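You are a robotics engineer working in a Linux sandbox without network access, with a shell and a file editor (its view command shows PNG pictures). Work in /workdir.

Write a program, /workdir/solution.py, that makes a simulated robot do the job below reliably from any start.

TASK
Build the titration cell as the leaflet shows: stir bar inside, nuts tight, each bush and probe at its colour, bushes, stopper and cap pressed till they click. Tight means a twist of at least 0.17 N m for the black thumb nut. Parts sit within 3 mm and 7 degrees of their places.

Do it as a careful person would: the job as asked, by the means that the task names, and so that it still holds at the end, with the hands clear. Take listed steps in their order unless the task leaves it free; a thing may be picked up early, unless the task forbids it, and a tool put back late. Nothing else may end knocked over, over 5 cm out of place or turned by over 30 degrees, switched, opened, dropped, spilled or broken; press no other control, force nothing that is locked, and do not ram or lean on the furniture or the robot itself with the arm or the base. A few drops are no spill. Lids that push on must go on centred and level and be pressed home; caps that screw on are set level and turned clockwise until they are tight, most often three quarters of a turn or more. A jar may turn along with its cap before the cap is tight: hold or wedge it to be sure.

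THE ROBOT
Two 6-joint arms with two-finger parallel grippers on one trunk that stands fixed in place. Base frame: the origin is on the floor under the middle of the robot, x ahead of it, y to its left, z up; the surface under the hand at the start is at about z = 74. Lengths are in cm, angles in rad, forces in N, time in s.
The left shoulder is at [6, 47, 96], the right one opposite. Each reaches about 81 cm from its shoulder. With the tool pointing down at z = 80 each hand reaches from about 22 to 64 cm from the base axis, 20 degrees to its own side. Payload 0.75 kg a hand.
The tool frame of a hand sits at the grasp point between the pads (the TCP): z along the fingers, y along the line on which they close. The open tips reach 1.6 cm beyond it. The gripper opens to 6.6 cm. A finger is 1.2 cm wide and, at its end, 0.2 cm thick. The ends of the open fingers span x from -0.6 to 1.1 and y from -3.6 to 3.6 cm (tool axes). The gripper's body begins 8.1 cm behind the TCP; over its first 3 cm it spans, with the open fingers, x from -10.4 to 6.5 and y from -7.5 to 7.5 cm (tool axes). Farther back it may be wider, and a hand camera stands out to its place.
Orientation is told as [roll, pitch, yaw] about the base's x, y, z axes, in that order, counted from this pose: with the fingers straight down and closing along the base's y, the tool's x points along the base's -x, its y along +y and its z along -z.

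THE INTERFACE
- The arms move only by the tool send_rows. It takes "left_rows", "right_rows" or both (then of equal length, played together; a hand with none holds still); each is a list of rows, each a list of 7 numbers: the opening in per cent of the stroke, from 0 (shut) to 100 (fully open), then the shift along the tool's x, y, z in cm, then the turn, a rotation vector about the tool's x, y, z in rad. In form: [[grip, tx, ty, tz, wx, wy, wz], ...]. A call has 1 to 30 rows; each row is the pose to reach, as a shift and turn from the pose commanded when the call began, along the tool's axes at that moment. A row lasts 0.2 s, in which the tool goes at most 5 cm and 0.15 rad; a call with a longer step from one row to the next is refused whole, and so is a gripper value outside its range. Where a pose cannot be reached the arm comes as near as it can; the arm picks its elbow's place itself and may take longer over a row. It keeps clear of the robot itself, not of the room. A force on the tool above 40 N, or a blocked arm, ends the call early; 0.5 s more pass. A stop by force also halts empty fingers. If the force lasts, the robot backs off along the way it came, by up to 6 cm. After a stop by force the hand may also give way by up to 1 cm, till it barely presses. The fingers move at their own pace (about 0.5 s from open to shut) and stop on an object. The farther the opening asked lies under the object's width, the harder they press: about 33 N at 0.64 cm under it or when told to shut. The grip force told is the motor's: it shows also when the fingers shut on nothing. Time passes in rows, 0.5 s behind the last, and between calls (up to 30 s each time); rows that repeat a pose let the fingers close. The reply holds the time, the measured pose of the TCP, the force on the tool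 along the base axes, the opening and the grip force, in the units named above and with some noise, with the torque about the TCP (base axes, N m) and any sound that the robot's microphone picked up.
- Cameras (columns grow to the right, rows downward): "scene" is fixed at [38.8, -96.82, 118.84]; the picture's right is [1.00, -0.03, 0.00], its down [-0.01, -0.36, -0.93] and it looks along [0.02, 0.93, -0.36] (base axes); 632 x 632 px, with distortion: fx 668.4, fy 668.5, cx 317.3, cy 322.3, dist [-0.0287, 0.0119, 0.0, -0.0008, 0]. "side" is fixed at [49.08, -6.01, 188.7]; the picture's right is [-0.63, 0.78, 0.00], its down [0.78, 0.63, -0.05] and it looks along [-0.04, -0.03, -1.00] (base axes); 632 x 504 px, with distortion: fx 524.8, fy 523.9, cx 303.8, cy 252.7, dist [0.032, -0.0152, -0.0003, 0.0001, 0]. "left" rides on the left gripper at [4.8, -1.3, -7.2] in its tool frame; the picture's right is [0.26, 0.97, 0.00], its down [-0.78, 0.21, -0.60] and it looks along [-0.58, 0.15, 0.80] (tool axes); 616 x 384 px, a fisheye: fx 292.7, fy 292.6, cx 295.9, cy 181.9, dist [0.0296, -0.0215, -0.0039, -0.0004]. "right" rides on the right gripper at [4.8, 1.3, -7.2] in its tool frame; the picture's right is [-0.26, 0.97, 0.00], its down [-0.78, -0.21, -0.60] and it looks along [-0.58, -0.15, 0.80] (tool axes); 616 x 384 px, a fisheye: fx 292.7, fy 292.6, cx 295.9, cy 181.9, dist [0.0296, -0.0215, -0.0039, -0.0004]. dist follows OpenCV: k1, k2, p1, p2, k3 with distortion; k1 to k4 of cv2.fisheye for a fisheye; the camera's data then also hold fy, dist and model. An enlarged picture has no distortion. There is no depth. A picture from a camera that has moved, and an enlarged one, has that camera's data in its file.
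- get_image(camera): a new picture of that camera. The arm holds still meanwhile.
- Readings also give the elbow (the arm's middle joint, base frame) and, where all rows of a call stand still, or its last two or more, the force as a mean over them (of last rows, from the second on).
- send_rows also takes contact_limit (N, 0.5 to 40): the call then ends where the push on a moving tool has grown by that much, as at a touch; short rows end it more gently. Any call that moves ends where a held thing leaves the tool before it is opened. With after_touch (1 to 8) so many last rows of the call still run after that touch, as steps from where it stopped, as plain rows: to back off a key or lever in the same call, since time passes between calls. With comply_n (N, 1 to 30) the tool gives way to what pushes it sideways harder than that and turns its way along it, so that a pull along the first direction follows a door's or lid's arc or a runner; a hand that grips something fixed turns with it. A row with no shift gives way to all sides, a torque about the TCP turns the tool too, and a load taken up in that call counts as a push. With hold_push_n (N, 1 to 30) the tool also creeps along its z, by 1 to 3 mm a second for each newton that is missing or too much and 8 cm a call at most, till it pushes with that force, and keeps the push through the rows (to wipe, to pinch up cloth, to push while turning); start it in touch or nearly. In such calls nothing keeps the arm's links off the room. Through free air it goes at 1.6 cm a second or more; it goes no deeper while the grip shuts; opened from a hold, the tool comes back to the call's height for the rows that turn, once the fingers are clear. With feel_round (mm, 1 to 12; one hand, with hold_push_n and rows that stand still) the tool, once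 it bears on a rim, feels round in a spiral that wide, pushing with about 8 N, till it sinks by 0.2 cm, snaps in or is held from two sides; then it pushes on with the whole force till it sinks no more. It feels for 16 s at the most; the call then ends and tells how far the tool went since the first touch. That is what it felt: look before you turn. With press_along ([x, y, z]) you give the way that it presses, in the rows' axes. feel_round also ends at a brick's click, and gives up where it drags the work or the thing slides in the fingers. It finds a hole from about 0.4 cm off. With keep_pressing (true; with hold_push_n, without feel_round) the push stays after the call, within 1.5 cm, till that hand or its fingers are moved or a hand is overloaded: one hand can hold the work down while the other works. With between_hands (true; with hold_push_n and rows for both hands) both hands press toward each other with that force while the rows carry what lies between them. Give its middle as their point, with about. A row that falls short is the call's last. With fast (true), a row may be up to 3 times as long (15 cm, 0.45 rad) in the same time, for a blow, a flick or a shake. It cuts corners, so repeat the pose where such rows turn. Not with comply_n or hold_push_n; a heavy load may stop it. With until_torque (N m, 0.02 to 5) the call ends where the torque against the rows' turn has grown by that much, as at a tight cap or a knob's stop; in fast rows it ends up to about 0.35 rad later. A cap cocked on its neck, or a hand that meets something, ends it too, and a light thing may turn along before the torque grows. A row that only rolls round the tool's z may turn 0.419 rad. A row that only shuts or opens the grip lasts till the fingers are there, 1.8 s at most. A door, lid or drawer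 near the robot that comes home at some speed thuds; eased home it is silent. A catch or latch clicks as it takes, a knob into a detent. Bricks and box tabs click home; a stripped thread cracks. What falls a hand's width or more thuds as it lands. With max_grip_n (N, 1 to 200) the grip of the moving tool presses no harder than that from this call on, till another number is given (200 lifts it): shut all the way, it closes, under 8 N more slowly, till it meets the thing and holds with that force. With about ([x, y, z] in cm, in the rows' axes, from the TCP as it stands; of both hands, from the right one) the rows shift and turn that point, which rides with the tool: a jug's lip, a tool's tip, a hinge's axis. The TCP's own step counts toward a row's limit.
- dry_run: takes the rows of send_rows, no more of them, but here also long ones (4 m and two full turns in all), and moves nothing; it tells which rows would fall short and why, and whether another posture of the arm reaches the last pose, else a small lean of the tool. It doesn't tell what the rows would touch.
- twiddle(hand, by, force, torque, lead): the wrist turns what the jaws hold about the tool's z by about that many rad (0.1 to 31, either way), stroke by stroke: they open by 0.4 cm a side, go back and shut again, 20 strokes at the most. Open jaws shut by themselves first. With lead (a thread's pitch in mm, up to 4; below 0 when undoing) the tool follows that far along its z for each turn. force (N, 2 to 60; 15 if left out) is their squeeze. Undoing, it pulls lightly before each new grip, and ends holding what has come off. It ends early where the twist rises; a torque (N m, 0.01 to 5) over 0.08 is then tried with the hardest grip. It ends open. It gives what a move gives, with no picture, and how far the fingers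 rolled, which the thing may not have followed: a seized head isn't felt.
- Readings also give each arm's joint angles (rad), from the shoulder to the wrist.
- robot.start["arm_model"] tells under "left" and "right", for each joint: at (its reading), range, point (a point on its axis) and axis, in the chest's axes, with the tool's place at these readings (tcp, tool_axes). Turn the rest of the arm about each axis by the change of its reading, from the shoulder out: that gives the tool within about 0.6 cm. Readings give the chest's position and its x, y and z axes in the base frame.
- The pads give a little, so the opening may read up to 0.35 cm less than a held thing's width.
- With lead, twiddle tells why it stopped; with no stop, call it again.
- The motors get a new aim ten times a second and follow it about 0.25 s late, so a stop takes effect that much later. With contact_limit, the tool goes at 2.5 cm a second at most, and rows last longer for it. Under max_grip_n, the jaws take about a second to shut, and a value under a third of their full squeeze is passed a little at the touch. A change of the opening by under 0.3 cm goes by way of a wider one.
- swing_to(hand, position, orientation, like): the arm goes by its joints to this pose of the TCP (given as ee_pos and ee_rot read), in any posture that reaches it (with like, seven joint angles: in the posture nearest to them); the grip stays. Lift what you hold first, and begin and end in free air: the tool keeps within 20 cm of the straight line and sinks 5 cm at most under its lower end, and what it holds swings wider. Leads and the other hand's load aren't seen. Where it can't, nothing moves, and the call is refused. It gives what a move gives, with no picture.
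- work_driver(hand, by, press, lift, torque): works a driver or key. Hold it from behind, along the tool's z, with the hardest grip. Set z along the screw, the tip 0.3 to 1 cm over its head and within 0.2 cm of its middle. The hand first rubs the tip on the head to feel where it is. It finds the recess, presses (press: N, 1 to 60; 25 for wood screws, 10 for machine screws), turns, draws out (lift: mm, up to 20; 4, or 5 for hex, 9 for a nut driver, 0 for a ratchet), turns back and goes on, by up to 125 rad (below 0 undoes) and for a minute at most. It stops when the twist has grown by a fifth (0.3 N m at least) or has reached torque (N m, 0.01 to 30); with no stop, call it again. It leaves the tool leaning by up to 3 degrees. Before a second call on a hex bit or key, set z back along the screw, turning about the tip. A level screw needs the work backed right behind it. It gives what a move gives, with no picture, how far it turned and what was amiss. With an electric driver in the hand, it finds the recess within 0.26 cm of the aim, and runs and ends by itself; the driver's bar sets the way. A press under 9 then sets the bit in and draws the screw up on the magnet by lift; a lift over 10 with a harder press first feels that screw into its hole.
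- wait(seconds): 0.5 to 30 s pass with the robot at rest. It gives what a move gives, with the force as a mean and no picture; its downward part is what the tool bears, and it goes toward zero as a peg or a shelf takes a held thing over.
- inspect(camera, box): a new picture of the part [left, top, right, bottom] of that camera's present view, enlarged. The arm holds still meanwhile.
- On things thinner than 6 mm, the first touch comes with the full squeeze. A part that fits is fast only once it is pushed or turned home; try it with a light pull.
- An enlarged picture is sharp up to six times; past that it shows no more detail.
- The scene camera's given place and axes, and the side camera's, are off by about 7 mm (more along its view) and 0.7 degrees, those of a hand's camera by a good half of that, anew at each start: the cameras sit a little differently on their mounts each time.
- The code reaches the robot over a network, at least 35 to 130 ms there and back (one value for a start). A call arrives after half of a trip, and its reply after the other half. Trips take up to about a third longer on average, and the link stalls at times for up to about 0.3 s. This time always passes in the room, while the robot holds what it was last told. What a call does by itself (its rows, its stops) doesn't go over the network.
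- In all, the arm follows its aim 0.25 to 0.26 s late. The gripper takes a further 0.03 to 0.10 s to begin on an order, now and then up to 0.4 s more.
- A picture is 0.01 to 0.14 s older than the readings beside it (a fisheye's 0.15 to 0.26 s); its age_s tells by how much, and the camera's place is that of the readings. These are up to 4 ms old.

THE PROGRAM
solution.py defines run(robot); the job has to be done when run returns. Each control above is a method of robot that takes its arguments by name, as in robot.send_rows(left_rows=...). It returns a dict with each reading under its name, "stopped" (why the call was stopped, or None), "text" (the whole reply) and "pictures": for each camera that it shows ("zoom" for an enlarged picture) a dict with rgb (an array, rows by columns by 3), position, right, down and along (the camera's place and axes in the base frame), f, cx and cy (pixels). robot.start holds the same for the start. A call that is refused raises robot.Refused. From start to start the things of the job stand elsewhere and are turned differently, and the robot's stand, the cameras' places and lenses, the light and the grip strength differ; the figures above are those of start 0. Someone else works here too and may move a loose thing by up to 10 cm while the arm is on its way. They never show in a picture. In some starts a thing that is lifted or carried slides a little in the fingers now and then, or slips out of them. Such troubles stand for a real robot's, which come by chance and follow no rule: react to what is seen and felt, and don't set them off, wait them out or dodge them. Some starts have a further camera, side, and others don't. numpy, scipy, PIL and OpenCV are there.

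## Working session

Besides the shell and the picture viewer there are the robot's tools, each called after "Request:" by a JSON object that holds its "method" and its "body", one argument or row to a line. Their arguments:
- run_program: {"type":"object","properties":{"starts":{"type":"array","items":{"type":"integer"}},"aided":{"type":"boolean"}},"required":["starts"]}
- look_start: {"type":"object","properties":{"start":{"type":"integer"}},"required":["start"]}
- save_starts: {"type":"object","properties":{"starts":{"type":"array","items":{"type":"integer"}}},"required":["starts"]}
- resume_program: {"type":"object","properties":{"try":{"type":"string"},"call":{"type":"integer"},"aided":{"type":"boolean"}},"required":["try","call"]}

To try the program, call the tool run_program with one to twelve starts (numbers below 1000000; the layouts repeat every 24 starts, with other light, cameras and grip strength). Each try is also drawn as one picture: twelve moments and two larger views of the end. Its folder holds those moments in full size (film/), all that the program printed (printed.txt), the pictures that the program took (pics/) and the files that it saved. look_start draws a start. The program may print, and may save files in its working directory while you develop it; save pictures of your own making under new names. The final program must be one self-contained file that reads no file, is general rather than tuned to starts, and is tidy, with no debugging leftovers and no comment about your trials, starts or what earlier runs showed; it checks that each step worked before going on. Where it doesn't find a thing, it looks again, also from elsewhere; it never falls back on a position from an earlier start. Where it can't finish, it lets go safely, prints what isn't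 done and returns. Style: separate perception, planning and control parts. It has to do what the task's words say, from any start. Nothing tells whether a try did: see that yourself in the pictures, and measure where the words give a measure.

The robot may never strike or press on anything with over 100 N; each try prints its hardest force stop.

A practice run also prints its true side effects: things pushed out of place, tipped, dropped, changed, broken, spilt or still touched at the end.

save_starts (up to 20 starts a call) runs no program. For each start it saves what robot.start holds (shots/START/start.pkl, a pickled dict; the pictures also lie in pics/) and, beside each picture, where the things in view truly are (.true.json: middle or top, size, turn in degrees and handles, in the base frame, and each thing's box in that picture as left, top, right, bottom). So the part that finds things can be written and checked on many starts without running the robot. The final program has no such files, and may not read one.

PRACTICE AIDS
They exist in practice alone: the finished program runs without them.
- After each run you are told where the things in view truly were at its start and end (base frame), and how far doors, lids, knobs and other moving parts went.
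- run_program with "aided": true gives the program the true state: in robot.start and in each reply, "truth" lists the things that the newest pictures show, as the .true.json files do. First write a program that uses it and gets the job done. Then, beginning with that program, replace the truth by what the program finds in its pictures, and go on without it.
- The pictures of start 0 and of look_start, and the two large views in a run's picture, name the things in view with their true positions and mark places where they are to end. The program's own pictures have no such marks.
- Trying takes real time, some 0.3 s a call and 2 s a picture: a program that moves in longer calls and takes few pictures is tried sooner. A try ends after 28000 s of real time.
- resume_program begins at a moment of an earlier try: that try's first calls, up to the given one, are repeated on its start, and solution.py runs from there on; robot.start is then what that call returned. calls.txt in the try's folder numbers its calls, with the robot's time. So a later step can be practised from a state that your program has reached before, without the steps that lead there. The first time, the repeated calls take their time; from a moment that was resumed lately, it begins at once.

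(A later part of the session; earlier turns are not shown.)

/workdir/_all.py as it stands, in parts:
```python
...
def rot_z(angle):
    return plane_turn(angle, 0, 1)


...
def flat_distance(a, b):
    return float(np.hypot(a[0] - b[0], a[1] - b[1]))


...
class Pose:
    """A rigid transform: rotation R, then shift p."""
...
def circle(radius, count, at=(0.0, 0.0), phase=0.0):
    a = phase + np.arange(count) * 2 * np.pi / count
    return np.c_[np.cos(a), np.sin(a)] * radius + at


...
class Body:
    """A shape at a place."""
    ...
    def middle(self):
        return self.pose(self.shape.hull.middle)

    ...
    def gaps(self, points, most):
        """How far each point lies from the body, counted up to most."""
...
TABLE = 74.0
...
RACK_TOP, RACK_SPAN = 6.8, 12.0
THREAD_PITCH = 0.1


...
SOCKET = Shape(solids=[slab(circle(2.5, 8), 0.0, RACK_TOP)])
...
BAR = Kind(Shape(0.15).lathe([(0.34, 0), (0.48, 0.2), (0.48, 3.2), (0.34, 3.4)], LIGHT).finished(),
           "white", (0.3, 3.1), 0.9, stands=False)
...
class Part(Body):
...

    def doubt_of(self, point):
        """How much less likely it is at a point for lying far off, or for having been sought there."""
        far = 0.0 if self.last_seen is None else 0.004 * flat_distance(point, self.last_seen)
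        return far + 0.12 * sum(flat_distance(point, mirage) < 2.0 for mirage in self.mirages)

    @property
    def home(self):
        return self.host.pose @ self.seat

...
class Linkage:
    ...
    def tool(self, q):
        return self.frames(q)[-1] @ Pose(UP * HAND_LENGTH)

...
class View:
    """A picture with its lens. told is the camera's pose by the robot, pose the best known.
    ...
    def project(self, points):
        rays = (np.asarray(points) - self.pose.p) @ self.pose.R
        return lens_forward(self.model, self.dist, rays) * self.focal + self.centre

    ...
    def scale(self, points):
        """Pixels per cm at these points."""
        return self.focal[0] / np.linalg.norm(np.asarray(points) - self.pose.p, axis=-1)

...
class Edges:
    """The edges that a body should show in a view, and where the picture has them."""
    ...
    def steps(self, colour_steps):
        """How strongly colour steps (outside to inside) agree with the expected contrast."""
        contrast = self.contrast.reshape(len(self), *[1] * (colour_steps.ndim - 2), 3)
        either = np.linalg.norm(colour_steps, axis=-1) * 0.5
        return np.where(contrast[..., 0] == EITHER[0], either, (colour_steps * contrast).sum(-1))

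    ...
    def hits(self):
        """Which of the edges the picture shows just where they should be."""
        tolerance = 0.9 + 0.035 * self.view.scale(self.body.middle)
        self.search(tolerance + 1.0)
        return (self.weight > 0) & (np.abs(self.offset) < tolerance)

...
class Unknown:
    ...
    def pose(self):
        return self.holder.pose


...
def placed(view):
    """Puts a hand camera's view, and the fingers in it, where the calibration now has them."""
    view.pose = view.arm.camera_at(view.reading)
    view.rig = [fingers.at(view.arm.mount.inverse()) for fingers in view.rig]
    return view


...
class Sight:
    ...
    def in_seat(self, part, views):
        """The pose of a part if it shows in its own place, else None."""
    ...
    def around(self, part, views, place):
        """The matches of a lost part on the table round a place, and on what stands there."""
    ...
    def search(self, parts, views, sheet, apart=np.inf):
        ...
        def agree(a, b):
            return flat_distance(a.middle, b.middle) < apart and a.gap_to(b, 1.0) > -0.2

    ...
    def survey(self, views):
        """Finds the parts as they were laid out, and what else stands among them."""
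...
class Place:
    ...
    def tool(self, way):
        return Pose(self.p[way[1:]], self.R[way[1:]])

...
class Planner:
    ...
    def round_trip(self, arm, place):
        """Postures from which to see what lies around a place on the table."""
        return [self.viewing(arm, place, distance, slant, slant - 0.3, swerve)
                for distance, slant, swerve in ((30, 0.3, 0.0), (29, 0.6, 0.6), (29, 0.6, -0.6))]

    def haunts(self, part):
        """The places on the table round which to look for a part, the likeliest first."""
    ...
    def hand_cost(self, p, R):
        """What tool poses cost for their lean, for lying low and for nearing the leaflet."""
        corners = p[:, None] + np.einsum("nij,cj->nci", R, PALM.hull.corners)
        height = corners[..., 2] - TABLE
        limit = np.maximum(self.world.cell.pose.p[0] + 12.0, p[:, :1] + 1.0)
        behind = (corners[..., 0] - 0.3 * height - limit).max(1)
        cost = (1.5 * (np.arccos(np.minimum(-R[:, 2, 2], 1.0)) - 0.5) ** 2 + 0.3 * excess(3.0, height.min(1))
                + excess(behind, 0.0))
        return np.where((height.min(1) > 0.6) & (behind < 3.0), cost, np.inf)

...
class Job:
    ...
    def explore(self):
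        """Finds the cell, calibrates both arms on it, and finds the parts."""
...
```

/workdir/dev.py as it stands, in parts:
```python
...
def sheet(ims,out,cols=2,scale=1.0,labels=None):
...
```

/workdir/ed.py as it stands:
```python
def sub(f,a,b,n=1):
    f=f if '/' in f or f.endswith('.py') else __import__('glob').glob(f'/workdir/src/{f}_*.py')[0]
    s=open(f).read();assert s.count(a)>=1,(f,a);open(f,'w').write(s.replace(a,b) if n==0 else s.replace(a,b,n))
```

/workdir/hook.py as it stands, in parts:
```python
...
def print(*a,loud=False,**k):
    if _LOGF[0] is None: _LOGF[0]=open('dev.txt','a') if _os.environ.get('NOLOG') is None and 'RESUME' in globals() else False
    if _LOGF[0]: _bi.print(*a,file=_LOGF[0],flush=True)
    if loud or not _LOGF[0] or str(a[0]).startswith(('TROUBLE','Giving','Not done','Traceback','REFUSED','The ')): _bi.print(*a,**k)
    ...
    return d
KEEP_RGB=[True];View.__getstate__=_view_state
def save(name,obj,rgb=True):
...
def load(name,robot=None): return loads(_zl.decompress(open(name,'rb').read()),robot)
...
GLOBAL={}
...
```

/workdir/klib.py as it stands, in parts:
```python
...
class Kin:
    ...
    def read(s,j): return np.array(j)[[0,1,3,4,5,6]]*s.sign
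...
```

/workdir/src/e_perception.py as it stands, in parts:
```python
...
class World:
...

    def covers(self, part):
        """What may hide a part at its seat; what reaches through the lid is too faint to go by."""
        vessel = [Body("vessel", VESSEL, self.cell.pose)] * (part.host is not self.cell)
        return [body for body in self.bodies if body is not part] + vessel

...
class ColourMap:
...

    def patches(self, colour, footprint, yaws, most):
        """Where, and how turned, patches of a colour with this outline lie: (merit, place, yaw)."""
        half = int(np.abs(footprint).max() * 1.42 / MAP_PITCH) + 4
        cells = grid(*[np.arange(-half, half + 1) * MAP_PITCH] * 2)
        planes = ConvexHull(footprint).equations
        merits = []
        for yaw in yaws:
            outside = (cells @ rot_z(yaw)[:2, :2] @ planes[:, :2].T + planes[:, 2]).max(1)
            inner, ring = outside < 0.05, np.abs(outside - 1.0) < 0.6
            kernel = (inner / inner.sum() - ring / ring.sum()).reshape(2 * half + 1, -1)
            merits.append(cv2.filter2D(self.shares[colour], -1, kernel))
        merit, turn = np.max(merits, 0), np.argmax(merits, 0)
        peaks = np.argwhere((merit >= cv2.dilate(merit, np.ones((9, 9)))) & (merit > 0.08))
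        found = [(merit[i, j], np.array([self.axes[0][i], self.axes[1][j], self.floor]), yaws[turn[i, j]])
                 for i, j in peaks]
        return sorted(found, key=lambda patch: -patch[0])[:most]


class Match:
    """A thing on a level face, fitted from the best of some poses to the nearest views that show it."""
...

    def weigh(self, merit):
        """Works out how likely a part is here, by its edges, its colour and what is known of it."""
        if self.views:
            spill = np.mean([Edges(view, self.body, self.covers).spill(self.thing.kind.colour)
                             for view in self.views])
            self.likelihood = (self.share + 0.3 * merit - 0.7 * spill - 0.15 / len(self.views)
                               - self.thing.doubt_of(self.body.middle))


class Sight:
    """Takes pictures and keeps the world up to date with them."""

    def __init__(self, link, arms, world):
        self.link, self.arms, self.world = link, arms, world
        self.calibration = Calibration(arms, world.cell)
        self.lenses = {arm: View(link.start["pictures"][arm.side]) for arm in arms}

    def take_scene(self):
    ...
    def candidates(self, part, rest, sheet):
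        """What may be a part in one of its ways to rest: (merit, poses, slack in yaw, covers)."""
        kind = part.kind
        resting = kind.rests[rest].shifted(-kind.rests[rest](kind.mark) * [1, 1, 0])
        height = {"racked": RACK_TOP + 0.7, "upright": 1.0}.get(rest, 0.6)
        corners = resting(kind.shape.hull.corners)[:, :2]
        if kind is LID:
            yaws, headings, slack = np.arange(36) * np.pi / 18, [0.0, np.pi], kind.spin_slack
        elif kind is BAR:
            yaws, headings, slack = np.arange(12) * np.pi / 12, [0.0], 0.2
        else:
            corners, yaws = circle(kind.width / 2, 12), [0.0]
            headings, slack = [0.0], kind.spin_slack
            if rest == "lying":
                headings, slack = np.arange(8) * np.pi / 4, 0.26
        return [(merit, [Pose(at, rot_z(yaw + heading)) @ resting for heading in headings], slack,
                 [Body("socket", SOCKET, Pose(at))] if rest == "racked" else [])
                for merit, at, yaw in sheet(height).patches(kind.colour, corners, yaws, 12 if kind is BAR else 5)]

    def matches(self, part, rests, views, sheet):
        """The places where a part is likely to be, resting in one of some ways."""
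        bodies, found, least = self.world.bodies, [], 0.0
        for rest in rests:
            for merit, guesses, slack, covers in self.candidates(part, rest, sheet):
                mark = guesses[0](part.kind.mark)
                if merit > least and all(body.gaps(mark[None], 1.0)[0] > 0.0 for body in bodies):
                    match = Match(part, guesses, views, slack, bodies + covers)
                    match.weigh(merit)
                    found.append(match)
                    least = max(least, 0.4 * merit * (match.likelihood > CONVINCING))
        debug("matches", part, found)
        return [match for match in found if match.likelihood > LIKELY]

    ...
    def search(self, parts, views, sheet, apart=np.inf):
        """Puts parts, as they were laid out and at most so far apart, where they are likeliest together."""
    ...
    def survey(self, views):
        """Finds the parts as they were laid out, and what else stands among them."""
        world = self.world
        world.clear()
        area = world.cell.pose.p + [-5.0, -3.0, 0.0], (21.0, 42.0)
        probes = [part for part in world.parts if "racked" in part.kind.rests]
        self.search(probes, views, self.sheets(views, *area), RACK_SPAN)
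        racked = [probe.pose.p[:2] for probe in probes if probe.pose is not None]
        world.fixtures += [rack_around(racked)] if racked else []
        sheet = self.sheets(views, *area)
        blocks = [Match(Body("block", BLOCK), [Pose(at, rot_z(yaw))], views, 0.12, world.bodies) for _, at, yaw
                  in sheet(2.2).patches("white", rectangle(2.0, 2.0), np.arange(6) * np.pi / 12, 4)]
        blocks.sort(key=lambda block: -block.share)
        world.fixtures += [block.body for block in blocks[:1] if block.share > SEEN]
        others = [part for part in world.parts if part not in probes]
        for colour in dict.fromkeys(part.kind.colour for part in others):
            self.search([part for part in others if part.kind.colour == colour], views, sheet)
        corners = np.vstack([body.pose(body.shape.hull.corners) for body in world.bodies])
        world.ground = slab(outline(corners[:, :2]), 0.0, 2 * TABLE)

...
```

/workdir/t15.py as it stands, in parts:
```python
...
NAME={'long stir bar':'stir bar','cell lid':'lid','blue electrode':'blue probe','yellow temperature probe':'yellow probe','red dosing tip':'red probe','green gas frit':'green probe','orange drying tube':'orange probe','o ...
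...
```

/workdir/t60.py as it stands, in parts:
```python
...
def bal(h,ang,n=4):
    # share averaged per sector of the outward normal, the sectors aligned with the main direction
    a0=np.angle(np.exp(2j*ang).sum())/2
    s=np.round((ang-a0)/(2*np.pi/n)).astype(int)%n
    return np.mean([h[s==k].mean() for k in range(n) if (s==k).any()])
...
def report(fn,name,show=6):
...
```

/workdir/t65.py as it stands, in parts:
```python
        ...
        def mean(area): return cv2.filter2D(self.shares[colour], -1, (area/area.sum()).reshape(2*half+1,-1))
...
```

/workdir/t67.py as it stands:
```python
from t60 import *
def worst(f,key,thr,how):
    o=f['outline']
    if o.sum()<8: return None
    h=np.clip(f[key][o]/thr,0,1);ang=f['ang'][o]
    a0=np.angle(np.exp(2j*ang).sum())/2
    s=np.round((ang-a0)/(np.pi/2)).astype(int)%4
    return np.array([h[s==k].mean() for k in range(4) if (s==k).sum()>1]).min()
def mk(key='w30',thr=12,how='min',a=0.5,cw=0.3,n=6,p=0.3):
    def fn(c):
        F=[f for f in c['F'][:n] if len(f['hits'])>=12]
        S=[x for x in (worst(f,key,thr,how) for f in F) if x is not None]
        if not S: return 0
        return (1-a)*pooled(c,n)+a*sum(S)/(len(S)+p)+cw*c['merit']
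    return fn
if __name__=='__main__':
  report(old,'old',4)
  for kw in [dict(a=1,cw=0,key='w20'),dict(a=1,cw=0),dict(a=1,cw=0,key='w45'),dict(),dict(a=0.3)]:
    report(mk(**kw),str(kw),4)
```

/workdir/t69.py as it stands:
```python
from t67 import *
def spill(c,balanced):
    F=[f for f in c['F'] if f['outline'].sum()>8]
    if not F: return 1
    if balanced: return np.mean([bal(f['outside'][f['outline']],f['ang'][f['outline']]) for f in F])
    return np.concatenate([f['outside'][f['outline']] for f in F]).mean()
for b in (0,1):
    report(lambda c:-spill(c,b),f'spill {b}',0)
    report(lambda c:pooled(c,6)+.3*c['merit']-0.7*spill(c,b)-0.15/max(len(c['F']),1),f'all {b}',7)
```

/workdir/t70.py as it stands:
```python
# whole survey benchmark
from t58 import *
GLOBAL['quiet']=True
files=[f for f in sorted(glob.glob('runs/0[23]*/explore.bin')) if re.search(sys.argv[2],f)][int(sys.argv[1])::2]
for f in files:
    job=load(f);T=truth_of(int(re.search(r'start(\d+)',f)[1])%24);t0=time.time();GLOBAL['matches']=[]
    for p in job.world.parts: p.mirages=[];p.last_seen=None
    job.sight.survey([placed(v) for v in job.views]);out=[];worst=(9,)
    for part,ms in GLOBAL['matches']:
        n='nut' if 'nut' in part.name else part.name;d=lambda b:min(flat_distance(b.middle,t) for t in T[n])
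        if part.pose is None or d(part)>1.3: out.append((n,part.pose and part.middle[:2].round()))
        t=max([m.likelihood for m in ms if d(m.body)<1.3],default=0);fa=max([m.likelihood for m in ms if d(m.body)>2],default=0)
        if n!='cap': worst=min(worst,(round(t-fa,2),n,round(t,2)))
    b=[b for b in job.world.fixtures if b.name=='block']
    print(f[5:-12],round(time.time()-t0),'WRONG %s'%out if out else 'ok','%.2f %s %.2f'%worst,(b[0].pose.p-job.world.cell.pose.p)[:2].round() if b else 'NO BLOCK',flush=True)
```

```bash
cd /workdir; export OMP_NUM_THREADS=1; python3 - <<'E'
h=open('hook.py').read()
h=h.replace("KEEP_RGB=[True];","def _view_copy(v):\n    c=View.__new__(View);c.__dict__.update(v.__dict__);return c\nView.__copy__=_view_copy\nKEEP_RGB=[True];")
open('hook.py','w').write(h)
E
cat > t72.py <<'E'
from t58 import *
GLOBAL['quiet']=True
def crops(m,n=3,S=200):
    out=[]
    for v in m.views[:n]:
        at=m.body.middle;p=v.project(at);k=S/(9*v.scale(at))
        M=np.array([[k,0,S/2-k*p[0]],[0,k,S/2-k*p[1]]]);im=cv2.warpAffine(v.rgb,M,(S,S),flags=cv2.INTER_CUBIC)
        e=Edges(v,m.body,m.covers)
        for q,w in zip(e.pixels@M[:,:2].T+M[:,2],e.hits() if len(e) else []): cv2.circle(im,(int(q[0]*16),int(q[1]*16)),10,(0,255,0) if w else (255,0,255),-1,cv2.LINE_AA,4)
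        out.append(im[::-1,::-1])
    return np.hstack(out+[np.zeros((S,S,3),np.uint8)]*(n-len(out)))
if __name__=='__main__':
  rows=[];lab=[]
  for r in sys.argv[1:]:
    job=load(f'runs/{r}/explore.bin');GLOBAL['matches']=[];t=time.time()
    for p in job.world.parts: p.mirages=[];p.last_seen=None
    job.sight.survey([placed(v) for v in job.views]);print(time.time()-t)
    for part,ms in GLOBAL['matches']:
        if part.kind is BAR:
            for m in sorted(ms,key=lambda m:-m.likelihood)[:2]: rows.append(crops(m));lab.append('%s %.2f %.2f %s'%(r,m.likelihood,m.share,m.body.middle[:2].round()))
  sheet(rows,'v/a.png',2,labels=lab)
E
python3 t72.py 031_start21 030_start4 031_start22 030_start3
```

```text
13.35276174545288
16.263252019882202
14.071100234985352
9.912060260772705
```

View /workdir/v/a.png

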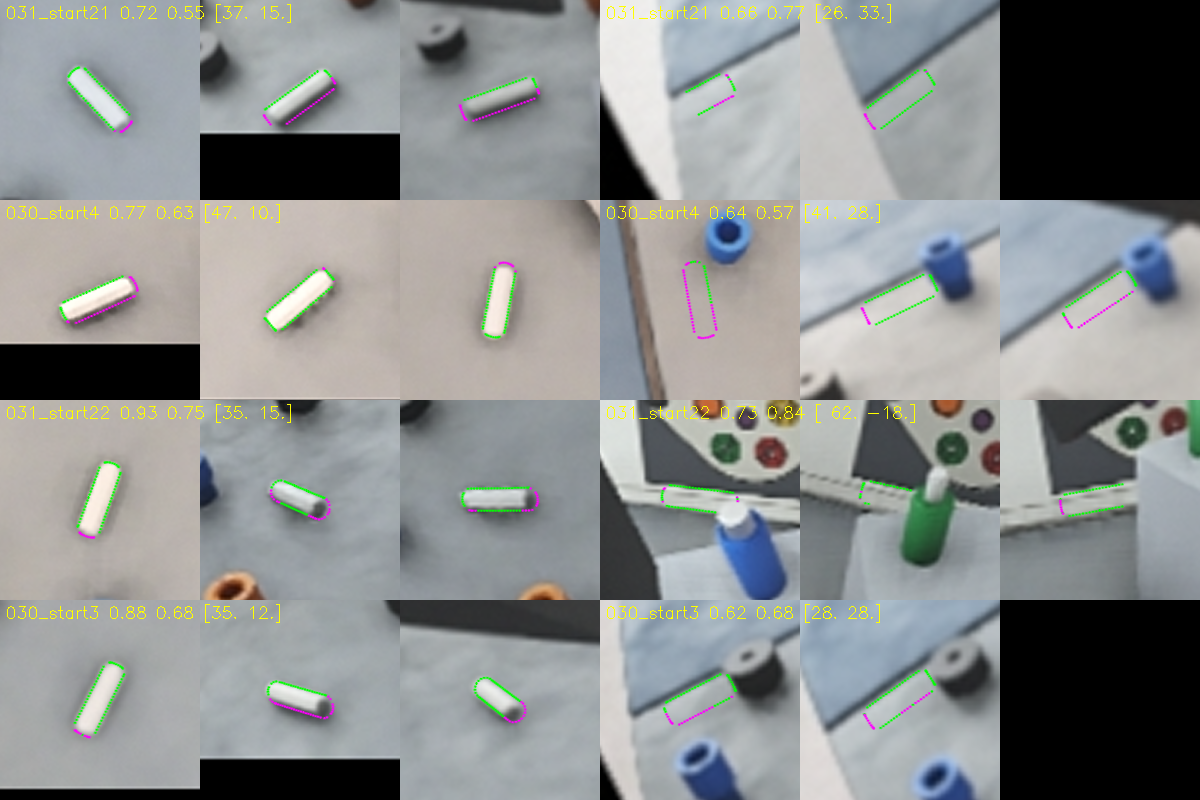

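```bash
cd /workdir; export OMP_NUM_THREADS=1; cat > t73.py <<'E'
from t69 import spill
from t67 import *
def graded(c,balanced=False,p=1):
    F=c['F']
    if not F or sum(len(f['hits']) for f in F)<30: return 0
    if balanced: return np.mean([bal(f['hits']*f['weight']**p,f['ang']) for f in F])
    return np.concatenate([f['hits']*f['weight']**p for f in F]).mean()
def wide(c,key='w30'):
    F=[f for f in c['F'] if f['outline'].sum()>8]
    if not F: return 0
    return np.mean([bal(np.clip(np.abs(f[key][f['outline']])/12,0,1),f['ang'][f['outline']]) for f in F])
few=lambda c:.3*c['merit']-0.15/max(len(c['F']),1)
print('######')
report(lambda c:graded(c)+few(c)-0.7*spill(c,1),'graded',3)
report(lambda c:graded(c)+few(c)-0.7*(1-wide(c)),'graded wide',3)
report(lambda c:graded(c)+few(c)-0.5*(1-wide(c))-0.5*spill(c,1),'both',3)
E
python3 t73.py | sed -n '/######/,$p'
```

```text
######
== graded no true candidate: 1
lid      true [0.63 0.64 0.69 0.85] false [-0.34  0.03  0.13  0.14]
bar      true [0.69 0.7  0.73 0.86] false [0.31 0.37 0.53 0.56]
nut      true [0.73 0.74 0.75 0.85] false [0.11 0.24 0.4  0.49]
bush     true [0.79 0.84 0.93 1.03] false [0.06 0.62 0.78 0.89]
stopper  true [0.88 0.88 0.93 0.98] false [0. 0. 0. 0.]
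probe    true [0.77 0.83 0.9  1.08] false [0.25 0.44 0.69 0.81]
cap      true [1.03 1.03 1.06 1.12] false [0.63 0.74 0.98 0.99]
  0.07 030_start16 cap true 1.05 [58.  1.] 6
  0.08 031_start16 cap true 1.07 [58.  1.] 6
  0.17 025_start10 orange bush true 1.06 [40.  7.] 6
== graded wide no true candidate: 1
lid      true [0.79 0.79 0.84 0.96] false [-0.41 -0.14 -0.01  0.08]
bar      true [0.65 0.67 0.71 0.86] false [0.41 0.54 0.59 0.69]
nut      true [0.81 0.83 0.86 1.  ] false [0.21 0.58 0.66 0.68]
bush     true [0.79 0.87 0.97 1.07] false [0.   0.73 0.84 0.92]
stopper  true [0.91 0.91 0.97 1.01] false [0. 0. 0. 0.]
probe    true [0.73 0.78 0.9  1.07] false [-0.1   0.34  0.82  0.92]
cap      true [1.03 1.03 1.07 1.12] false [0.65 0.76 1.05 1.05]
  0.00 030_start16 cap true 1.05 [58.  1.] 6
  0.01 031_start16 cap true 1.07 [58.  1.] 6
  0.06 031_start18 green probe true 0.98 [ 27. -40.] 1
== both no true candidate: 1
lid      true [0.66 0.67 0.72 0.87] false [-0.59 -0.17 -0.09  0.01]
bar      true [0.64 0.68 0.7  0.86] false [0.23 0.35 0.45 0.52]
nut      true [0.71 0.73 0.76 0.88] false [0.1  0.27 0.36 0.53]
bush     true [0.78 0.84 0.94 1.04] false [0.   0.63 0.74 0.9 ]
stopper  true [0.89 0.89 0.95 0.99] false [0. 0. 0. 0.]
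probe    true [0.74 0.8  0.9  1.07] false [-0.01  0.33  0.72  0.84]
cap      true [1.03 1.03 1.07 1.12] false [0.6  0.72 1.   1.01]
  0.05 030_start16 cap true 1.05 [58.  1.] 6
  0.06 031_start16 cap true 1.07 [58.  1.] 6
  0.15 031_start18 green probe true 0.99 [ 27. -40.] 1
```

```bash
cd /workdir; export OMP_NUM_THREADS=1; python3 - <<'E'
from ed import sub
s=open('src/e_perception.py').read()
a=s.index('    def weigh(self, merit):');b=s.index('class Sight:')
s=s[:a]+'''    def weigh(self, odds):
        """Works out how likely a part is here: clear edges speak for it, colour beyond them against."""
        if self.share:
            edges = [Edges(view, self.body, self.covers) for view in self.views]
            clear = np.concatenate([each.hits() * each.weight for each in edges]).mean()
            spill = np.mean([each.spill(self.thing.kind.colour) for each in edges])
            self.likelihood = odds + clear - 0.7 * spill - 0.15 / len(edges)


'''+s[b:]
open('src/e_perception.py','w').write(s)
sub('e','''        bodies, found, least = self.world.bodies, [], 0.0
        for rest in rests:
            for merit, guesses, slack, covers in self.candidates(part, rest, sheet):
                mark = guesses[0](part.kind.mark)
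                if merit > least and all(body.gaps(mark[None], 1.0)[0] > 0.0 for body in bodies):
                    match = Match(part, guesses, views, slack, bodies + covers)
                    match.weigh(merit)
''','''        world, found, least = self.world, [], 0.0
        for rest in rests:
            for merit, guesses, slack, covers in itertools.islice(self.candidates(part, rest, sheet), 5):
                if merit > least:
                    match = Match(part, guesses, views, slack, world.bodies + covers)
                    match.weigh(0.3 * merit - world.doubt(part, match.body.middle))
''')
sub('e','''        return [(merit, [Pose(at, rot_z(yaw + heading)) @ resting for heading in headings], slack,
                 [Body("socket", SOCKET, Pose(at))] if rest == "racked" else [])
                for merit, at, yaw in sheet(height).patches(kind.colour, corners, yaws, 12 if kind is BAR else 5)]
''','''        for merit, at, yaw in sheet(height).patches(kind.colour, corners, yaws):
            poses = [Pose(at, rot_z(yaw + heading)) @ resting for heading in headings]
            if self.world.is_free(poses[0](kind.mark)):
                yield merit, poses, slack, [Body("socket", SOCKET, Pose(at))] * (rest == "racked")
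''')
sub('e','def patches(self, colour, footprint, yaws, most):','def patches(self, colour, footprint, yaws):')
sub('e','return sorted(found, key=lambda patch: -patch[0])[:most]','return sorted(found, key=lambda patch: -patch[0])')
sub('e','np.arange(6) * np.pi / 12, 4)]','np.arange(6) * np.pi / 12)[:4]]')
sub('e','''        probes = [part for part in world.parts if "racked" in part.kind.rests]
''','''        bar, lid, nuts, bushes, stopper, probes, cap = world.steps
''')
sub('e','''        others = [part for part in world.parts if part not in probes]
        for colour in dict.fromkeys(part.kind.colour for part in others):
            self.search([part for part in others if part.kind.colour == colour], views, sheet)
''','''        for parts in (lid, nuts, bushes + cap, stopper, bar):
            self.search(parts, views, sheet)
''')
sub('e','''    def covers(self, part):
''','''    def is_free(self, point):
        return all(body.gaps(point[None], 1.0)[0] > 0.0 for body in self.bodies)

    def doubt(self, part, point):
        """What speaks against a part at a point: the leaflet, a long way, and vain looks there."""
        way = 0.0 if part.last_seen is None else flat_distance(point, part.last_seen)
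        looks = sum(flat_distance(point, mirage) < 2.0 for mirage in part.mirages)
        return 0.2 * (point[0] > self.cell.pose.p[0] + LEAFLET + 1.5) + 0.004 * way + 0.12 * looks

    def covers(self, part):
''')
sub('b','''    def doubt_of(self, point):
        """How much less likely it is at a point for lying far off, or for having been sought there."""
        far = 0.0 if self.last_seen is None else 0.004 * flat_distance(point, self.last_seen)
        return far + 0.12 * sum(flat_distance(point, mirage) < 2.0 for mirage in self.mirages)

''','')
sub('b','THREAD_PITCH = 0.1\n','LEAFLET = 12.0              # how far behind the cell\'s middle the leaflet may begin\nTHREAD_PITCH = 0.1\n')
sub('f','self.world.cell.pose.p[0] + 12.0, p','self.world.cell.pose.p[0] + LEAFLET, p')
E
(python3 t70.py 0 '02[1245]|027|029|03' > a0.log 2>&1 &); time python3 t70.py 1 '02[1245]|027|029|03'; sleep 10; cat a0.log
```

```text
021_start27 12 ok 0.46 orange bush 1.10 [-15. -17.]
021_start24 12 ok 0.47 orange bush 0.99 [-15. -17.]
Traceback (most recent call last):
  File "/workdir/t70.py", line 8, in <module>
    job.sight.survey([placed(v) for v in job.views]);out=[];worst=(9,)
    ~~~~~~~~~~~~~~~~^^^^^^^^^^^^^^^^^^^^^^^^^^^^^^^^
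  File "/workdir/_all.py", line 1403, in survey
    bar, lid, nuts, bushes, stopper, probes, cap = world.steps
    ^^^^^^^^^^^^^^^^^^^^^^^^^^^^^^^^^^^^^^^^^^^^
ValueError: not enough values to unpack (expected 7, got 6)Traceback (most recent call last):
  File "/workdir/t70.py", line 8, in <module>
    job.sight.survey([placed(v) for v in job.views]);out=[];worst=(9,)
    ~~~~~~~~~~~~~~~~^^^^^^^^^^^^^^^^^^^^^^^^^^^^^^^^
  File "/workdir/_all.py", line 1403, in survey
    bar, lid, nuts, bushes, stopper, probes, cap = world.steps
    ^^^^^^^^^^^^^^^^^^^^^^^^^^^^^^^^^^^^^^^^^^^^
ValueError: not enough values to unpack (expected 7, got 6)

real	0m14.347s
user	0m12.568s
sys	0m0.930s
```

```bash
cd /workdir; export OMP_NUM_THREADS=1; sed -i 's/    for p in job.world.parts: p.mirages=\[\];p.last_seen=None/    c=job.world.cell.pose;job.world.__init__();job.world.cell.pose=c/' t70.py
(python3 t70.py 0 '02[245]|027|029|03' > a0.log 2>&1 &); time python3 t70.py 1 '02[245]|027|029|03'; sleep 10; cat a0.log
```

```text
022_start3 10 ok 0.36 stir bar 0.89 [-15. -17.]
024_start15 12 WRONG [('nut', array([28., 39.])), ('nut', array([28., 39.]))] 0.22 orange bush 1.03 [-15. -17.]
024_start9 11 ok 0.56 blue bush 0.94 [-15. -17.]
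025_start10 14 ok 0.32 orange bush 1.06 [-15. -17.]
025_start12 10 ok 0.29 orange bush 1.06 [-15. -17.]
025_start6 12 ok 0.40 orange bush 1.10 [-15. -17.]
025_start8 11 ok 0.36 orange bush 1.02 [-15. -17.]
027_start10 11 ok 0.27 orange bush 1.07 [-15. -17.]
027_start13 10 ok 0.35 green probe 1.04 [-15. -17.]
027_start15 12 ok 0.56 nut 0.76 [-15. -17.]
027_start7 11 ok 0.34 orange bush 1.00 [-15. -17.]
029_start11 11 ok 0.52 stir bar 0.88 [-15. -17.]
029_start8 11 ok 0.43 orange bush 1.05 [-15. -17.]
030_start16 11 ok 0.25 yellow probe 1.06 [-15. -17.]
030_start19 12 ok 0.42 orange bush 1.07 [-15. -17.]
030_start3 11 ok 0.34 stir bar 0.87 [-15. -17.]
030_start5 11 ok 0.47 orange bush 1.02 [-15. -17.]
031_start15 12 ok 0.50 orange bush 1.03 [-15. -17.]
031_start18 12 ok 0.22 green probe 1.02 [-15. -17.]
031_start21 9 ok 0.27 stir bar 0.72 [-15. -17.]
031_start23 11 ok 0.24 orange bush 0.99 [-15. -17.]
031_start5 13 ok 0.44 orange bush 1.03 [-15. -17.]
022_start0 11 ok 0.47 orange bush 0.97 [-15. -17.]
024_start1 11 ok 0.49 orange bush 1.09 [-15. -17.]
024_start6 12 ok 0.53 orange probe 0.78 [-15. -17.]
025_start1 13 ok 0.53 orange probe 0.89 [-15. -17.]
025_start11 11 ok 0.26 orange bush 1.04 [-15. -17.]
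025_start15 11 ok 0.58 orange bush 1.01 [-15. -17.]
025_start7 10 ok 0.33 orange bush 0.98 [-15. -17.]
027_start1 10 ok 0.35 stir bar 0.74 [-15. -17.]
027_start12 10 ok 0.39 orange bush 1.03 [-15. -17.]
027_start14 15 ok 0.44 orange bush 1.01 [-15. -17.]
027_start6 13 ok 0.53 orange probe 0.79 [-15. -17.]
029_start1 12 ok 0.34 stir bar 0.73 [-15. -17.]
029_start12 11 ok 0.33 orange bush 1.02 [-15. -17.]
030_start0 11 ok 0.48 orange bush 0.97 [-15. -17.]
030_start17 9 ok 0.53 orange bush 1.02 [-15. -17.]
030_start2 10 ok 0.42 orange bush 1.08 [-15. -17.]
030_start4 12 ok 0.36 stir bar 0.77 [-15. -17.]
031_start1 11 ok 0.43 orange bush 1.06 [-15. -17.]
031_start16 11 ok 0.23 yellow probe 1.03 [-15. -17.]
031_start20 11 ok 0.57 orange bush 1.06 [-15. -17.]
031_start22 14 ok 0.43 stir bar 0.92 [-15. -17.]
031_start4 12 ok 0.37 stir bar 0.77 [-15. -17.]
real	4m17.080s
user	4m4.800s
sys	0m5.507s
```

```bash
cd /workdir; export OMP_NUM_THREADS=1; python3 - <<'E'
from ed import sub
sub('e','return flat_distance(a.middle, b.middle) < apart and','return 1.5 < flat_distance(a.middle, b.middle) < apart and')
s=open('t70.py').read()
s=s.replace("    b=[b for b in","    N=job.world.steps[2];out+=['SAME']*(all(n.pose for n in N) and flat_distance(N[0].middle,N[1].middle)<2)\n    b=[b for b in").replace("part.middle[:2].round()))","part.middle[:2].round(),part.pose and round(d(part),1)))")
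open('t70.py','w').write(s)
E
(python3 t70.py 0 '024|025|031' > a0.log 2>&1 &); time python3 t70.py 1 '024|025|031'; sleep 5; cat a0.log; grep -h "  found" runs/0[23]*/dev.txt | grep -v "stir bar" | wc -l;  ls runs/*/find_*.bin | cut -d/ -f2 | uniq -c | tr '\n' ' '
```

```text
024_start15 11 WRONG [('nut', array([28., 39.]), 1.4)] 0.22 orange bush 1.03 [-15. -17.]
024_start9 11 ok 0.56 blue bush 0.94 [-15. -17.]
025_start10 12 ok 0.32 orange bush 1.06 [-15. -17.]
025_start12 12 ok 0.29 orange bush 1.06 [-15. -17.]
025_start6 12 ok 0.40 orange bush 1.10 [-15. -17.]
025_start8 12 ok 0.36 orange bush 1.02 [-15. -17.]
031_start15 12 WRONG [('nut', array([28., 38.]), 1.9)] 0.50 orange bush 1.03 [-15. -17.]
031_start18 13 ok 0.22 green probe 1.02 [-15. -17.]
031_start21 11 ok 0.27 stir bar 0.72 [-15. -17.]
031_start23 12 ok 0.24 orange bush 0.99 [-15. -17.]
031_start5 11 ok 0.44 orange bush 1.03 [-15. -17.]
024_start1 12 ok 0.49 orange bush 1.09 [-15. -17.]
024_start6 11 ok 0.53 orange probe 0.78 [-15. -17.]
025_start1 12 ok 0.53 orange probe 0.89 [-15. -17.]
025_start11 12 ok 0.26 orange bush 1.04 [-15. -17.]
025_start15 13 WRONG [('nut', array([28., 38.]), 1.9)] 0.58 orange bush 1.01 [-15. -17.]
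025_start7 12 ok 0.33 orange bush 0.98 [-15. -17.]
031_start1 11 ok 0.43 orange bush 1.06 [-15. -17.]
031_start16 12 ok 0.23 yellow probe 1.03 [-15. -17.]
031_start20 13 ok 0.57 orange bush 1.06 [-15. -17.]
031_start22 13 ok 0.43 stir bar 0.92 [-15. -17.]
031_start4 11 ok 0.37 stir bar 0.77 [-15. -17.]
105
     37 021_start24       7 024_start1      12 024_start15       1 024_start6       1 024_start9       1 025_start1      10 025_start10       1 025_start11      11 025_start12      10 025_start15      10 025_start6      14 025_start7       2 025_start8       1 027_start1       2 027_start10       1 027_start12       2 027_start13       1 027_start14       1 027_start15       2 027_start6       1 027_start7       1 028_start15       3 029_start1       2 029_start11       1 029_start12       1 029_start8       1 030_start0       1 030_start16       1 030_start17       1 030_start19       1 030_start2       1 030_start3       1 030_start4       2 030_start5       2 031_start1       2 031_start15       1 031_start16      15 031_start18       2 031_start20       3 031_start21       9 031_start22       2 031_start23       2 031_start4       1 031_start5 
real	2m17.024s
user	2m6.623s
sys	0m4.269s
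```

```bash
cd /workdir; export OMP_NUM_THREADS=1; cat > t74.py <<'E'
# retrieve benchmark on old find files
from t58 import *
GLOBAL['quiet']=True
runs=sorted({f.split('/')[1] for f in glob.glob('runs/*/find_*.bin') if re.search(sys.argv[2],f)})[int(sys.argv[1])::2]
for r in runs:
    names=[re.match(r'  found (.*?) (\(|None)',l)[1] for l in open(f'runs/{r}/dev.txt') if l.startswith('  found')]
    files=sorted(glob.glob(f'runs/{r}/find_*.bin'));log=pickle.load(open(f'runs/{r}/log.pkl','rb'))
    if len(names)!=len(files): print(r,'mismatch');continue
    for name,f in zip(names,files):
        job=load(f);n=int(f[-8:-4]);part=[p for p in job.world.parts if p.name==name][0];old=part.pose and part.middle;part.pose=None;views=job.views;arm=views[0].arm
        part.mirages=[]
        tr={}
        for e in log:
            if e['n']<=n and 'r' in e and e['r'].get('truth'):
                t=e['r']['truth'];t=t.get('things',t) if isinstance(t,dict) else t
                for x in t:
                    k='nut' if 'nut' in x['name'] else NAME.get(x['name'],x['name'].replace('port ',''))
                    if k==('nut' if 'nut' in name else name): tr.setdefault(e['n'],[]).append(np.array(x['centre']))
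        T=tr[max(tr)] if tr else []
        place=min(job.planner.haunts(part),key=lambda p:np.linalg.norm(arm.linkage.tool(job.planner.round_trip(arm,p)[0]).p-arm.linkage.tool(views[0].reading+arm.offsets).p))
        GLOBAL['matches']=[];t0=time.time();seat=None
        if part.host.pose and flat_distance(place,part.home.p)<4: seat=job.sight.in_seat(part,views)
        if not seat: job.sight.around(part,views,place)
        ms=sorted([m for _,x in GLOBAL['matches'] for m in x],key=lambda m:-m.likelihood)
        d=lambda p:min([np.linalg.norm(p-t) for t in T],default=99)
        print(r,n,name,'%.0fs'%(time.time()-t0),'SEAT' if seat else '','truth %.0f from place'%min([flat_distance(place,t) for t in T],default=99),'old','-' if old is None else '%.1f'%d(old),'|',' '.join('%.2f(%s)'%(m.likelihood,'T%.1f'%d(m.body.middle) if d(m.body.middle)<1.8 else 'f') for m in ms[:3]),flush=True)
E
(python3 t74.py 0 '02[4-9]|03' > a0.log 2>&1 &); time python3 t74.py 1 '02[4-9]|03' > a1.log 2>&1; sleep 20; cat a0.log a1.log | sed 's/_start/_/; s/ from place//' | cut -c1-120
```

```text
Traceback (most recent call last):
  File "/workdir/t74.py", line 6, in <module>
    names=[re.match(r'  found (.*?) (\(|None)',l)[1] for l in open(f'runs/{r}/dev.txt') if l.startswith('  found')]
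                                                              ~~~~^^^^^^^^^^^^^^^^^^^^^
FileNotFoundError: [Errno 2] No such file or directory: 'runs/021_24/dev.txt'
024_1 102 stir bar 1s SEAT truth 0 old 14.3 | 0.68(T0.6) 0.24(f) 0.12(f)
024_1 115 stir bar 1s  truth 14 old 19.9 | 0.58(T0.1) 0.39(f) 0.16(f)
024_1 128 stir bar 1s  truth 19 old 19.8 | 0.46(f) 0.17(f) 0.01(f)
024_1 140 stir bar 1s  truth 19 old 20.7 | 0.43(f) 0.34(f) -0.26(f)
024_1 150 stir bar 1s  truth 20 old 19.6 | 0.45(f) 0.40(f) 0.31(f)
024_1 161 stir bar 1s  truth 19 old 20.4 | 0.37(f) 0.33(f) 0.06(f)
024_1 172 stir bar 1s  truth 20 old 19.5 | 0.50(f) 0.42(f) 0.35(f)
024_6 85 stir bar 1s SEAT truth 0 old 0.0 | 0.70(T0.3) 0.27(f)
025_1 110 stir bar 0s SEAT truth 0 old 0.7 | 0.72(T0.7) 0.13(f)
025_11 88 stir bar 0s SEAT truth 1 old 0.8 | 0.76(T0.8)
025_15 70 green probe 1s  truth 44 old - | 
025_15 79 green probe 2s  truth 38 old - | 0.23(f) 0.23(f)
025_15 88 green probe 0s  truth 30 old - | 
025_15 99 green probe 1s  truth 28 old - | 0.23(f) 0.10(f) 0.00(f)
025_15 108 green probe 2s  truth 15 old - | 1.01(T0.4) 0.37(f) 0.35(f)
025_15 179 green probe 0s  truth 44 old - | 
025_15 188 green probe 1s  truth 38 old - | 0.22(f)
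025_15 197 green probe 0s  truth 30 old - | 
025_15 208 green probe 1s  truth 28 old - | 0.28(f) 0.10(f) 0.00(f)
025_15 217 green probe 1s  truth 15 old - | 0.98(T0.4) 0.38(f) 0.36(f)
025_7 85 stir bar 1s SEAT truth 1 old - | 0.65(T0.2) 0.22(f) 0.02(f)
025_7 97 stir bar 1s  truth 16 old 0.5 | 0.58(T0.5) 0.40(f) 0.16(f)
025_7 114 lid 1s  truth 6 old - | 0.68(T0.4) -0.48(f)
025_7 123 lid 1s  truth 14 old - | 0.51(T0.4) -0.21(f) -0.44(f)
025_7 132 lid 0s  truth 29 old - | 
025_7 143 lid 4s  truth 42 old - | -0.05(f) -0.11(f) -0.15(f)
025_7 152 lid 3s  truth 52 old - | -0.18(f) -0.23(f) -0.25(f)
025_7 161 lid 2s  truth 59 old - | -0.23(f) -0.25(f) -0.28(f)
025_7 173 lid 1s  truth 6 old - | 0.70(T0.3) -0.47(f)
025_7 182 lid 1s  truth 14 old - | 0.50(T0.4) -0.22(f) -0.56(f)
025_7 191 lid 1s  truth 29 old - | -0.18(f) -0.24(f) -0.45(f)
025_7 202 lid 2s  truth 42 old - | -0.10(f) -0.13(f) -0.16(f)
025_7 211 lid 3s  truth 52 old - | -0.20(f) -0.20(f) -0.22(f)
025_7 220 lid 2s  truth 59 old - | -0.17(f) -0.29(f) -0.31(f)
027_1 105 stir bar 0s SEAT truth 0 old 0.7 | 0.75(T0.7) 0.18(f)
027_12 85 stir bar 0s SEAT truth 1 old 0.7 | 0.69(T0.7)
027_14 85 stir bar 1s SEAT truth 1 old 0.8 | 0.62(T0.8) 0.24(f) 0.20(f)
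027_6 84 stir bar 0s SEAT truth 0 old 0.4 | 0.68(T0.4)
027_6 279 right thumb nut 2s  truth 8 old 0.1 | 1.03(T0.1) 0.77(T0.3) 0.73(T0.7)
028_15 101 left thumb nut 2s  truth 0 old 0.3 | 0.95(T0.3) 0.57(T0.4) 0.50(T0.8)
029_11 89 stir bar 0s SEAT truth 1 old 0.8 | 0.79(T0.8)
029_11 198 right thumb nut 2s  truth 10 old 0.8 | 0.99(T0.8) 0.70(T1.0) 0.63(T0.7)
029_8 85 stir bar 0s SEAT truth 0 old 0.7 | 0.83(T0.7)
030_16 95 stir bar 0s SEAT truth 1 old 0.8 | 0.71(T0.8)
030_19 84 stir bar 1s SEAT truth 0 old 0.6 | 0.60(T0.6) 0.11(f) -0.03(f)
030_3 103 stir bar 0s SEAT truth 1 old 0.5 | 0.73(T0.5)
030_5 99 stir bar 1s SEAT truth 1 old 0.5 | 0.59(T0.5) 0.31(f) 0.19(f)
030_5 442 right thumb nut 2s  truth 9 old 0.6 | 0.82(T0.6) 0.48(T0.6) 0.39(T1.0)
031_15 88 stir bar 0s SEAT truth 0 old 0.7 | 0.70(T0.7) 0.16(f)
031_15 139 left thumb nut 2s  truth 0 old 0.4 | 0.94(T0.4) 0.57(T0.5) 0.45(T0.9)
031_18 70 green bush 0s  truth 51 old - | 
031_18 79 green bush 0s  truth 53 old - | 0.34(f)
031_18 90 green bush 0s  truth 26 old - | 
031_18 100 green bush 3s  truth 2 old - | 0.57(f) 0.49(f) 0.32(f)
031_18 110 green bush 2s  truth 17 old 27.0 | 0.51(f) 0.39(f) 0.36(f)
031_18 121 stopper 0s  truth 46 old - | 
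031_18 130 stopper 0s  truth 48 old - | 
031_18 141 stopper 0s  truth 21 old - | 
031_18 151 stopper 2s  truth 3 old - | 0.18(f) 0.18(f) 0.14(f)
031_18 161 stopper 1s  truth 17 old - | 
031_18 232 stopper 0s  truth 46 old - | 
031_18 241 stopper 0s  truth 48 old - | 
031_18 252 stopper 0s  truth 21 old - | 
031_18 262 stopper 2s  truth 3 old - | 0.17(f) 0.17(f) 0.17(f)
031_18 272 stopper 0s  truth 17 old - | 
031_21 77 stir bar 1s  truth 22 old - | 0.46(f) 0.20(f) 0.02(f)
031_21 87 stir bar 0s  truth 7 old 0.3 | 0.91(T0.3)
031_21 115 stir bar 1s SEAT truth 1 old 0.3 | 0.64(T0.3) 0.25(f)
031_23 88 stir bar 1s SEAT truth 0 old 0.3 | 0.59(T0.3) 0.03(f) -0.02(f)
031_23 103 lid 1s  truth 9 old 0.2 | 0.98(T0.2) -0.20(f)
031_5 105 stir bar 1s SEAT truth 1 old 0.5 | 0.56(T0.5) 0.29(f) 0.19(f)
real	2m1.333s
user	1m24.652s
sys	0m29.371s
```

```bash
cd /workdir; export OMP_NUM_THREADS=1; sed -i "s/if re.search(sys.argv\[2\],f)})\[int/if re.match(sys.argv[2],f[5:])})[int/" t74.py; (python3 t74.py 0 '02[4-9]|03' > a0.log 2>&1 &); python3 t74.py 1 '02[4-9]|03' > a1.log 2>&1; sleep 30; cat a0.log a1.log | sed 's/_start/_/; s/ from place//' | grep -v -E "^(024_1|024_6|025_1|025_11|025_15|025_7|027_1|027_12|027_14|027_6|028_15|029_11|029_8|030_16|030_19|030_3|030_5|031_15|031_18|031_21|031_23|031_5) " | grep -v '| $' | cut -c1-120
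```

```text
024_15 87 stir bar 1s SEAT truth 0 old 0.7 | 0.77(T0.7) 0.28(f) 0.15(f)
024_15 133 left thumb nut 2s  truth 0 old 0.4 | 0.96(T0.4) 0.58(T0.5) 0.49(T0.8)
024_15 844 yellow probe 2s  truth 10 old - | 0.32(f) 0.20(f) 0.17(f)
024_15 854 yellow probe 0s  truth 25 old 15.0 | 0.00(f)
024_15 865 yellow probe 1s  truth 12 old - | 0.12(f) 0.00(f)
024_15 875 yellow probe 0s  truth 25 old 15.0 | 0.00(f) 0.00(f) 0.00(f)
024_15 886 yellow probe 1s  truth 12 old - | 0.12(f) 0.00(f)
024_15 896 yellow probe 1s  truth 25 old - | 0.49(f) 0.00(f) 0.00(f)
024_15 908 yellow probe 1s  truth 31 old - | 0.24(f) 0.21(f) 0.11(f)
024_9 84 stir bar 0s SEAT truth 0 old 0.6 | 0.61(T0.5)
025_10 70 green probe 0s  truth 51 old - | 0.10(f)
025_10 79 green probe 1s  truth 45 old - | 0.21(f) 0.12(f)
025_10 99 green probe 2s  truth 25 old - | 0.26(f) 0.17(f) 0.16(f)
025_10 108 green probe 2s  truth 9 old - | 1.03(T0.8) 0.35(f) 0.18(f)
025_10 188 green probe 1s  truth 45 old - | 0.22(f)
025_10 208 green probe 2s  truth 25 old - | 0.27(f) 0.17(f) 0.15(f)
025_10 217 green probe 2s  truth 9 old - | 1.05(T0.8) 0.41(f) 0.32(f)
025_12 68 blue probe 1s  truth 52 old - | 0.25(f) 0.20(f) 0.13(f)
025_12 90 blue probe 0s  truth 35 old - | 0.25(f) 0.00(f)
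025_12 99 blue probe 1s  truth 25 old - | 0.17(f) 0.07(f) 0.07(f)
025_12 108 blue probe 2s  truth 9 old - | 1.13(T0.9) 0.13(f) 0.10(f)
025_12 175 blue probe 2s  truth 52 old 57.0 | 0.45(f) 0.21(f) 0.12(f)
025_12 195 green probe 1s  truth 42 old - | 0.17(f) 0.08(f) 0.07(f)
025_12 206 green probe 1s  truth 33 old - | 0.28(f) 0.25(f) 0.20(f)
025_12 215 green probe 3s  truth 27 old - | 0.25(f) 0.18(f) 0.11(f)
025_12 224 green probe 1s  truth 12 old - | 0.77(T0.9) 0.42(f) 0.34(f)
025_6 68 orange probe 1s  truth 52 old - | 0.21(f) 0.18(f) 0.16(f)
025_6 77 orange probe 2s  truth 46 old - | 0.28(f) 0.19(f) 0.18(f)
025_6 88 orange probe 1s  truth 34 old - | 0.42(f) 0.25(f) 0.23(f)
025_6 97 orange probe 1s  truth 25 old - | 0.32(f) 0.18(f) 0.12(f)
025_6 106 orange probe 3s  truth 9 old - | 0.88(T0.0) 0.46(f) 0.22(f)
025_6 177 orange probe 2s  truth 52 old - | 0.24(f) 0.20(f) 0.19(f)
025_6 186 orange probe 2s  truth 46 old - | 0.27(f) 0.27(f) 0.23(f)
025_6 197 orange probe 1s  truth 34 old - | 0.45(f) 0.26(f) 0.25(f)
025_6 206 orange probe 1s  truth 25 old - | 0.29(f) 0.14(f) 0.08(f)
025_6 215 orange probe 2s  truth 9 old - | 0.84(T0.1) 0.47(f) 0.43(f)
025_8 84 stir bar 0s SEAT truth 0 old 0.6 | 0.84(T0.6)
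025_8 898 cap 1s  truth 0 old 0.5 | 1.12(T0.5) 1.12(T0.4) 0.81(T0.6)
027_10 85 stir bar 1s SEAT truth 1 old 1.2 | 0.51(T1.2) 0.07(f) 0.03(f)
027_10 801 cap 1s  truth 7 old 0.5 | 1.15(T0.4) 1.12(T0.5) 0.93(T0.6)
027_13 75 stir bar 2s  truth 7 old 0.1 | 1.06(T0.1) 0.12(f) 0.07(f)
027_13 103 stir bar 0s SEAT truth 0 old 0.2 | 0.69(T0.2)
027_15 87 stir bar 0s SEAT truth 0 old 0.3 | 0.71(T0.3) 0.26(f)
027_7 85 stir bar 0s SEAT truth 1 old 0.2 | 0.61(T0.2) 0.26(f)
029_1 94 stir bar 1s  truth 10 old 14.1 | 0.94(f) 0.88(T0.1) 0.19(f)
029_1 104 stir bar 1s  truth 14 old 0.1 | 0.98(T0.1) 0.22(f) 0.17(f)
029_1 130 stir bar 1s SEAT truth 0 old 0.6 | 0.55(T0.6) 0.09(f) -0.02(f)
029_12 86 stir bar 0s SEAT truth 1 old 0.5 | 0.72(T0.5)
030_0 111 stir bar 1s SEAT truth 0 old 0.5 | 0.55(T0.5) 0.33(f) 0.20(f)
030_17 101 stir bar 1s SEAT truth 0 old 0.9 | 0.58(T0.9) 0.29(f) 0.25(f)
030_2 101 stir bar 0s SEAT truth 0 old 0.5 | 0.75(T0.5)
030_4 104 stir bar 0s SEAT truth 1 old 0.3 | 0.76(T0.3)
031_1 109 stir bar 0s SEAT truth 0 old 0.7 | 0.56(T0.7) 0.09(f)
031_1 204 right thumb nut 3s  truth 8 old 0.2 | 0.93(T0.2) 0.62(T0.3) 0.57(T0.7)
031_16 95 stir bar 0s SEAT truth 1 old 0.7 | 0.72(T0.7)
031_20 77 stir bar 1s  truth 7 old 0.4 | 0.97(T0.4) 0.33(f) 0.20(f)
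031_20 114 stir bar 1s SEAT truth 0 old 0.7 | 0.48(T0.7) 0.30(f) -0.08(f)
031_22 67 stir bar 1s  truth 42 old 47.5 | 0.35(f) 0.29(f) -0.00(f)
031_22 87 stir bar 1s  truth 48 old 48.1 | 0.28(f) 0.24(f) 0.21(f)
031_22 103 stir bar 1s  truth 48 old 42.2 | 0.27(f) 0.24(f) 0.22(f)
031_22 119 stir bar 1s  truth 42 old 43.2 | 0.24(f) 0.23(f) 0.17(f)
031_22 135 stir bar 1s  truth 43 old 38.4 | 0.24(f) 0.19(f) 0.18(f)
031_22 151 stir bar 2s  truth 38 old 42.5 | 0.26(f) 0.23(f) 0.20(f)
031_22 167 stir bar 1s  truth 42 old 37.6 | 0.28(f) 0.26(f) 0.17(f)
031_22 183 stir bar 2s  truth 37 old 37.8 | 0.28(f) 0.21(f) 0.19(f)
031_22 199 stir bar 2s  truth 37 old 53.3 | 0.37(f) 0.34(f) 0.29(f)
031_4 105 stir bar 0s SEAT truth 2 old 0.3 | 0.69(T0.3)
031_4 768 red bush 1s  truth 8 old 0.6 | 1.06(T0.6) 0.79(T0.5) 0.63(T0.6)
```

```bash
cd /workdir; export OMP_NUM_THREADS=1; cat > t75.py <<'E'
from t72 import *
rows=[];lab=[]
for f,name,seat in eval(sys.argv[1]):
    job=load(f'runs/{f}.bin');part=[p for p in job.world.parts if p.name==name][0];part.pose=None;part.mirages=[];GLOBAL['matches']=[]
    place=np.array([*part.last_seen[:2],TABLE])
    job.sight.in_seat(part,job.views) if seat else job.sight.around(part,job.views,place)
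    for m in sorted([m for _,x in GLOBAL['matches'] for m in x],key=lambda m:-m.likelihood)[:2-seat]: rows.append(crops(m));lab.append('%s %.2f %.2f %s'%(f[:11],m.likelihood,m.share,m.body.middle.round(1)))
sheet(rows,'v/a.png',2,labels=lab)
E
python3 t75.py "[('029_start1/find_0094','stir bar',0),('031_start20/find_0114','stir bar',1),('027_start10/find_0085','stir bar',1),('030_start0/find_0111','stir bar',1),('029_start1/find_0130','stir bar',1)]"
```

```text
(no output)
```

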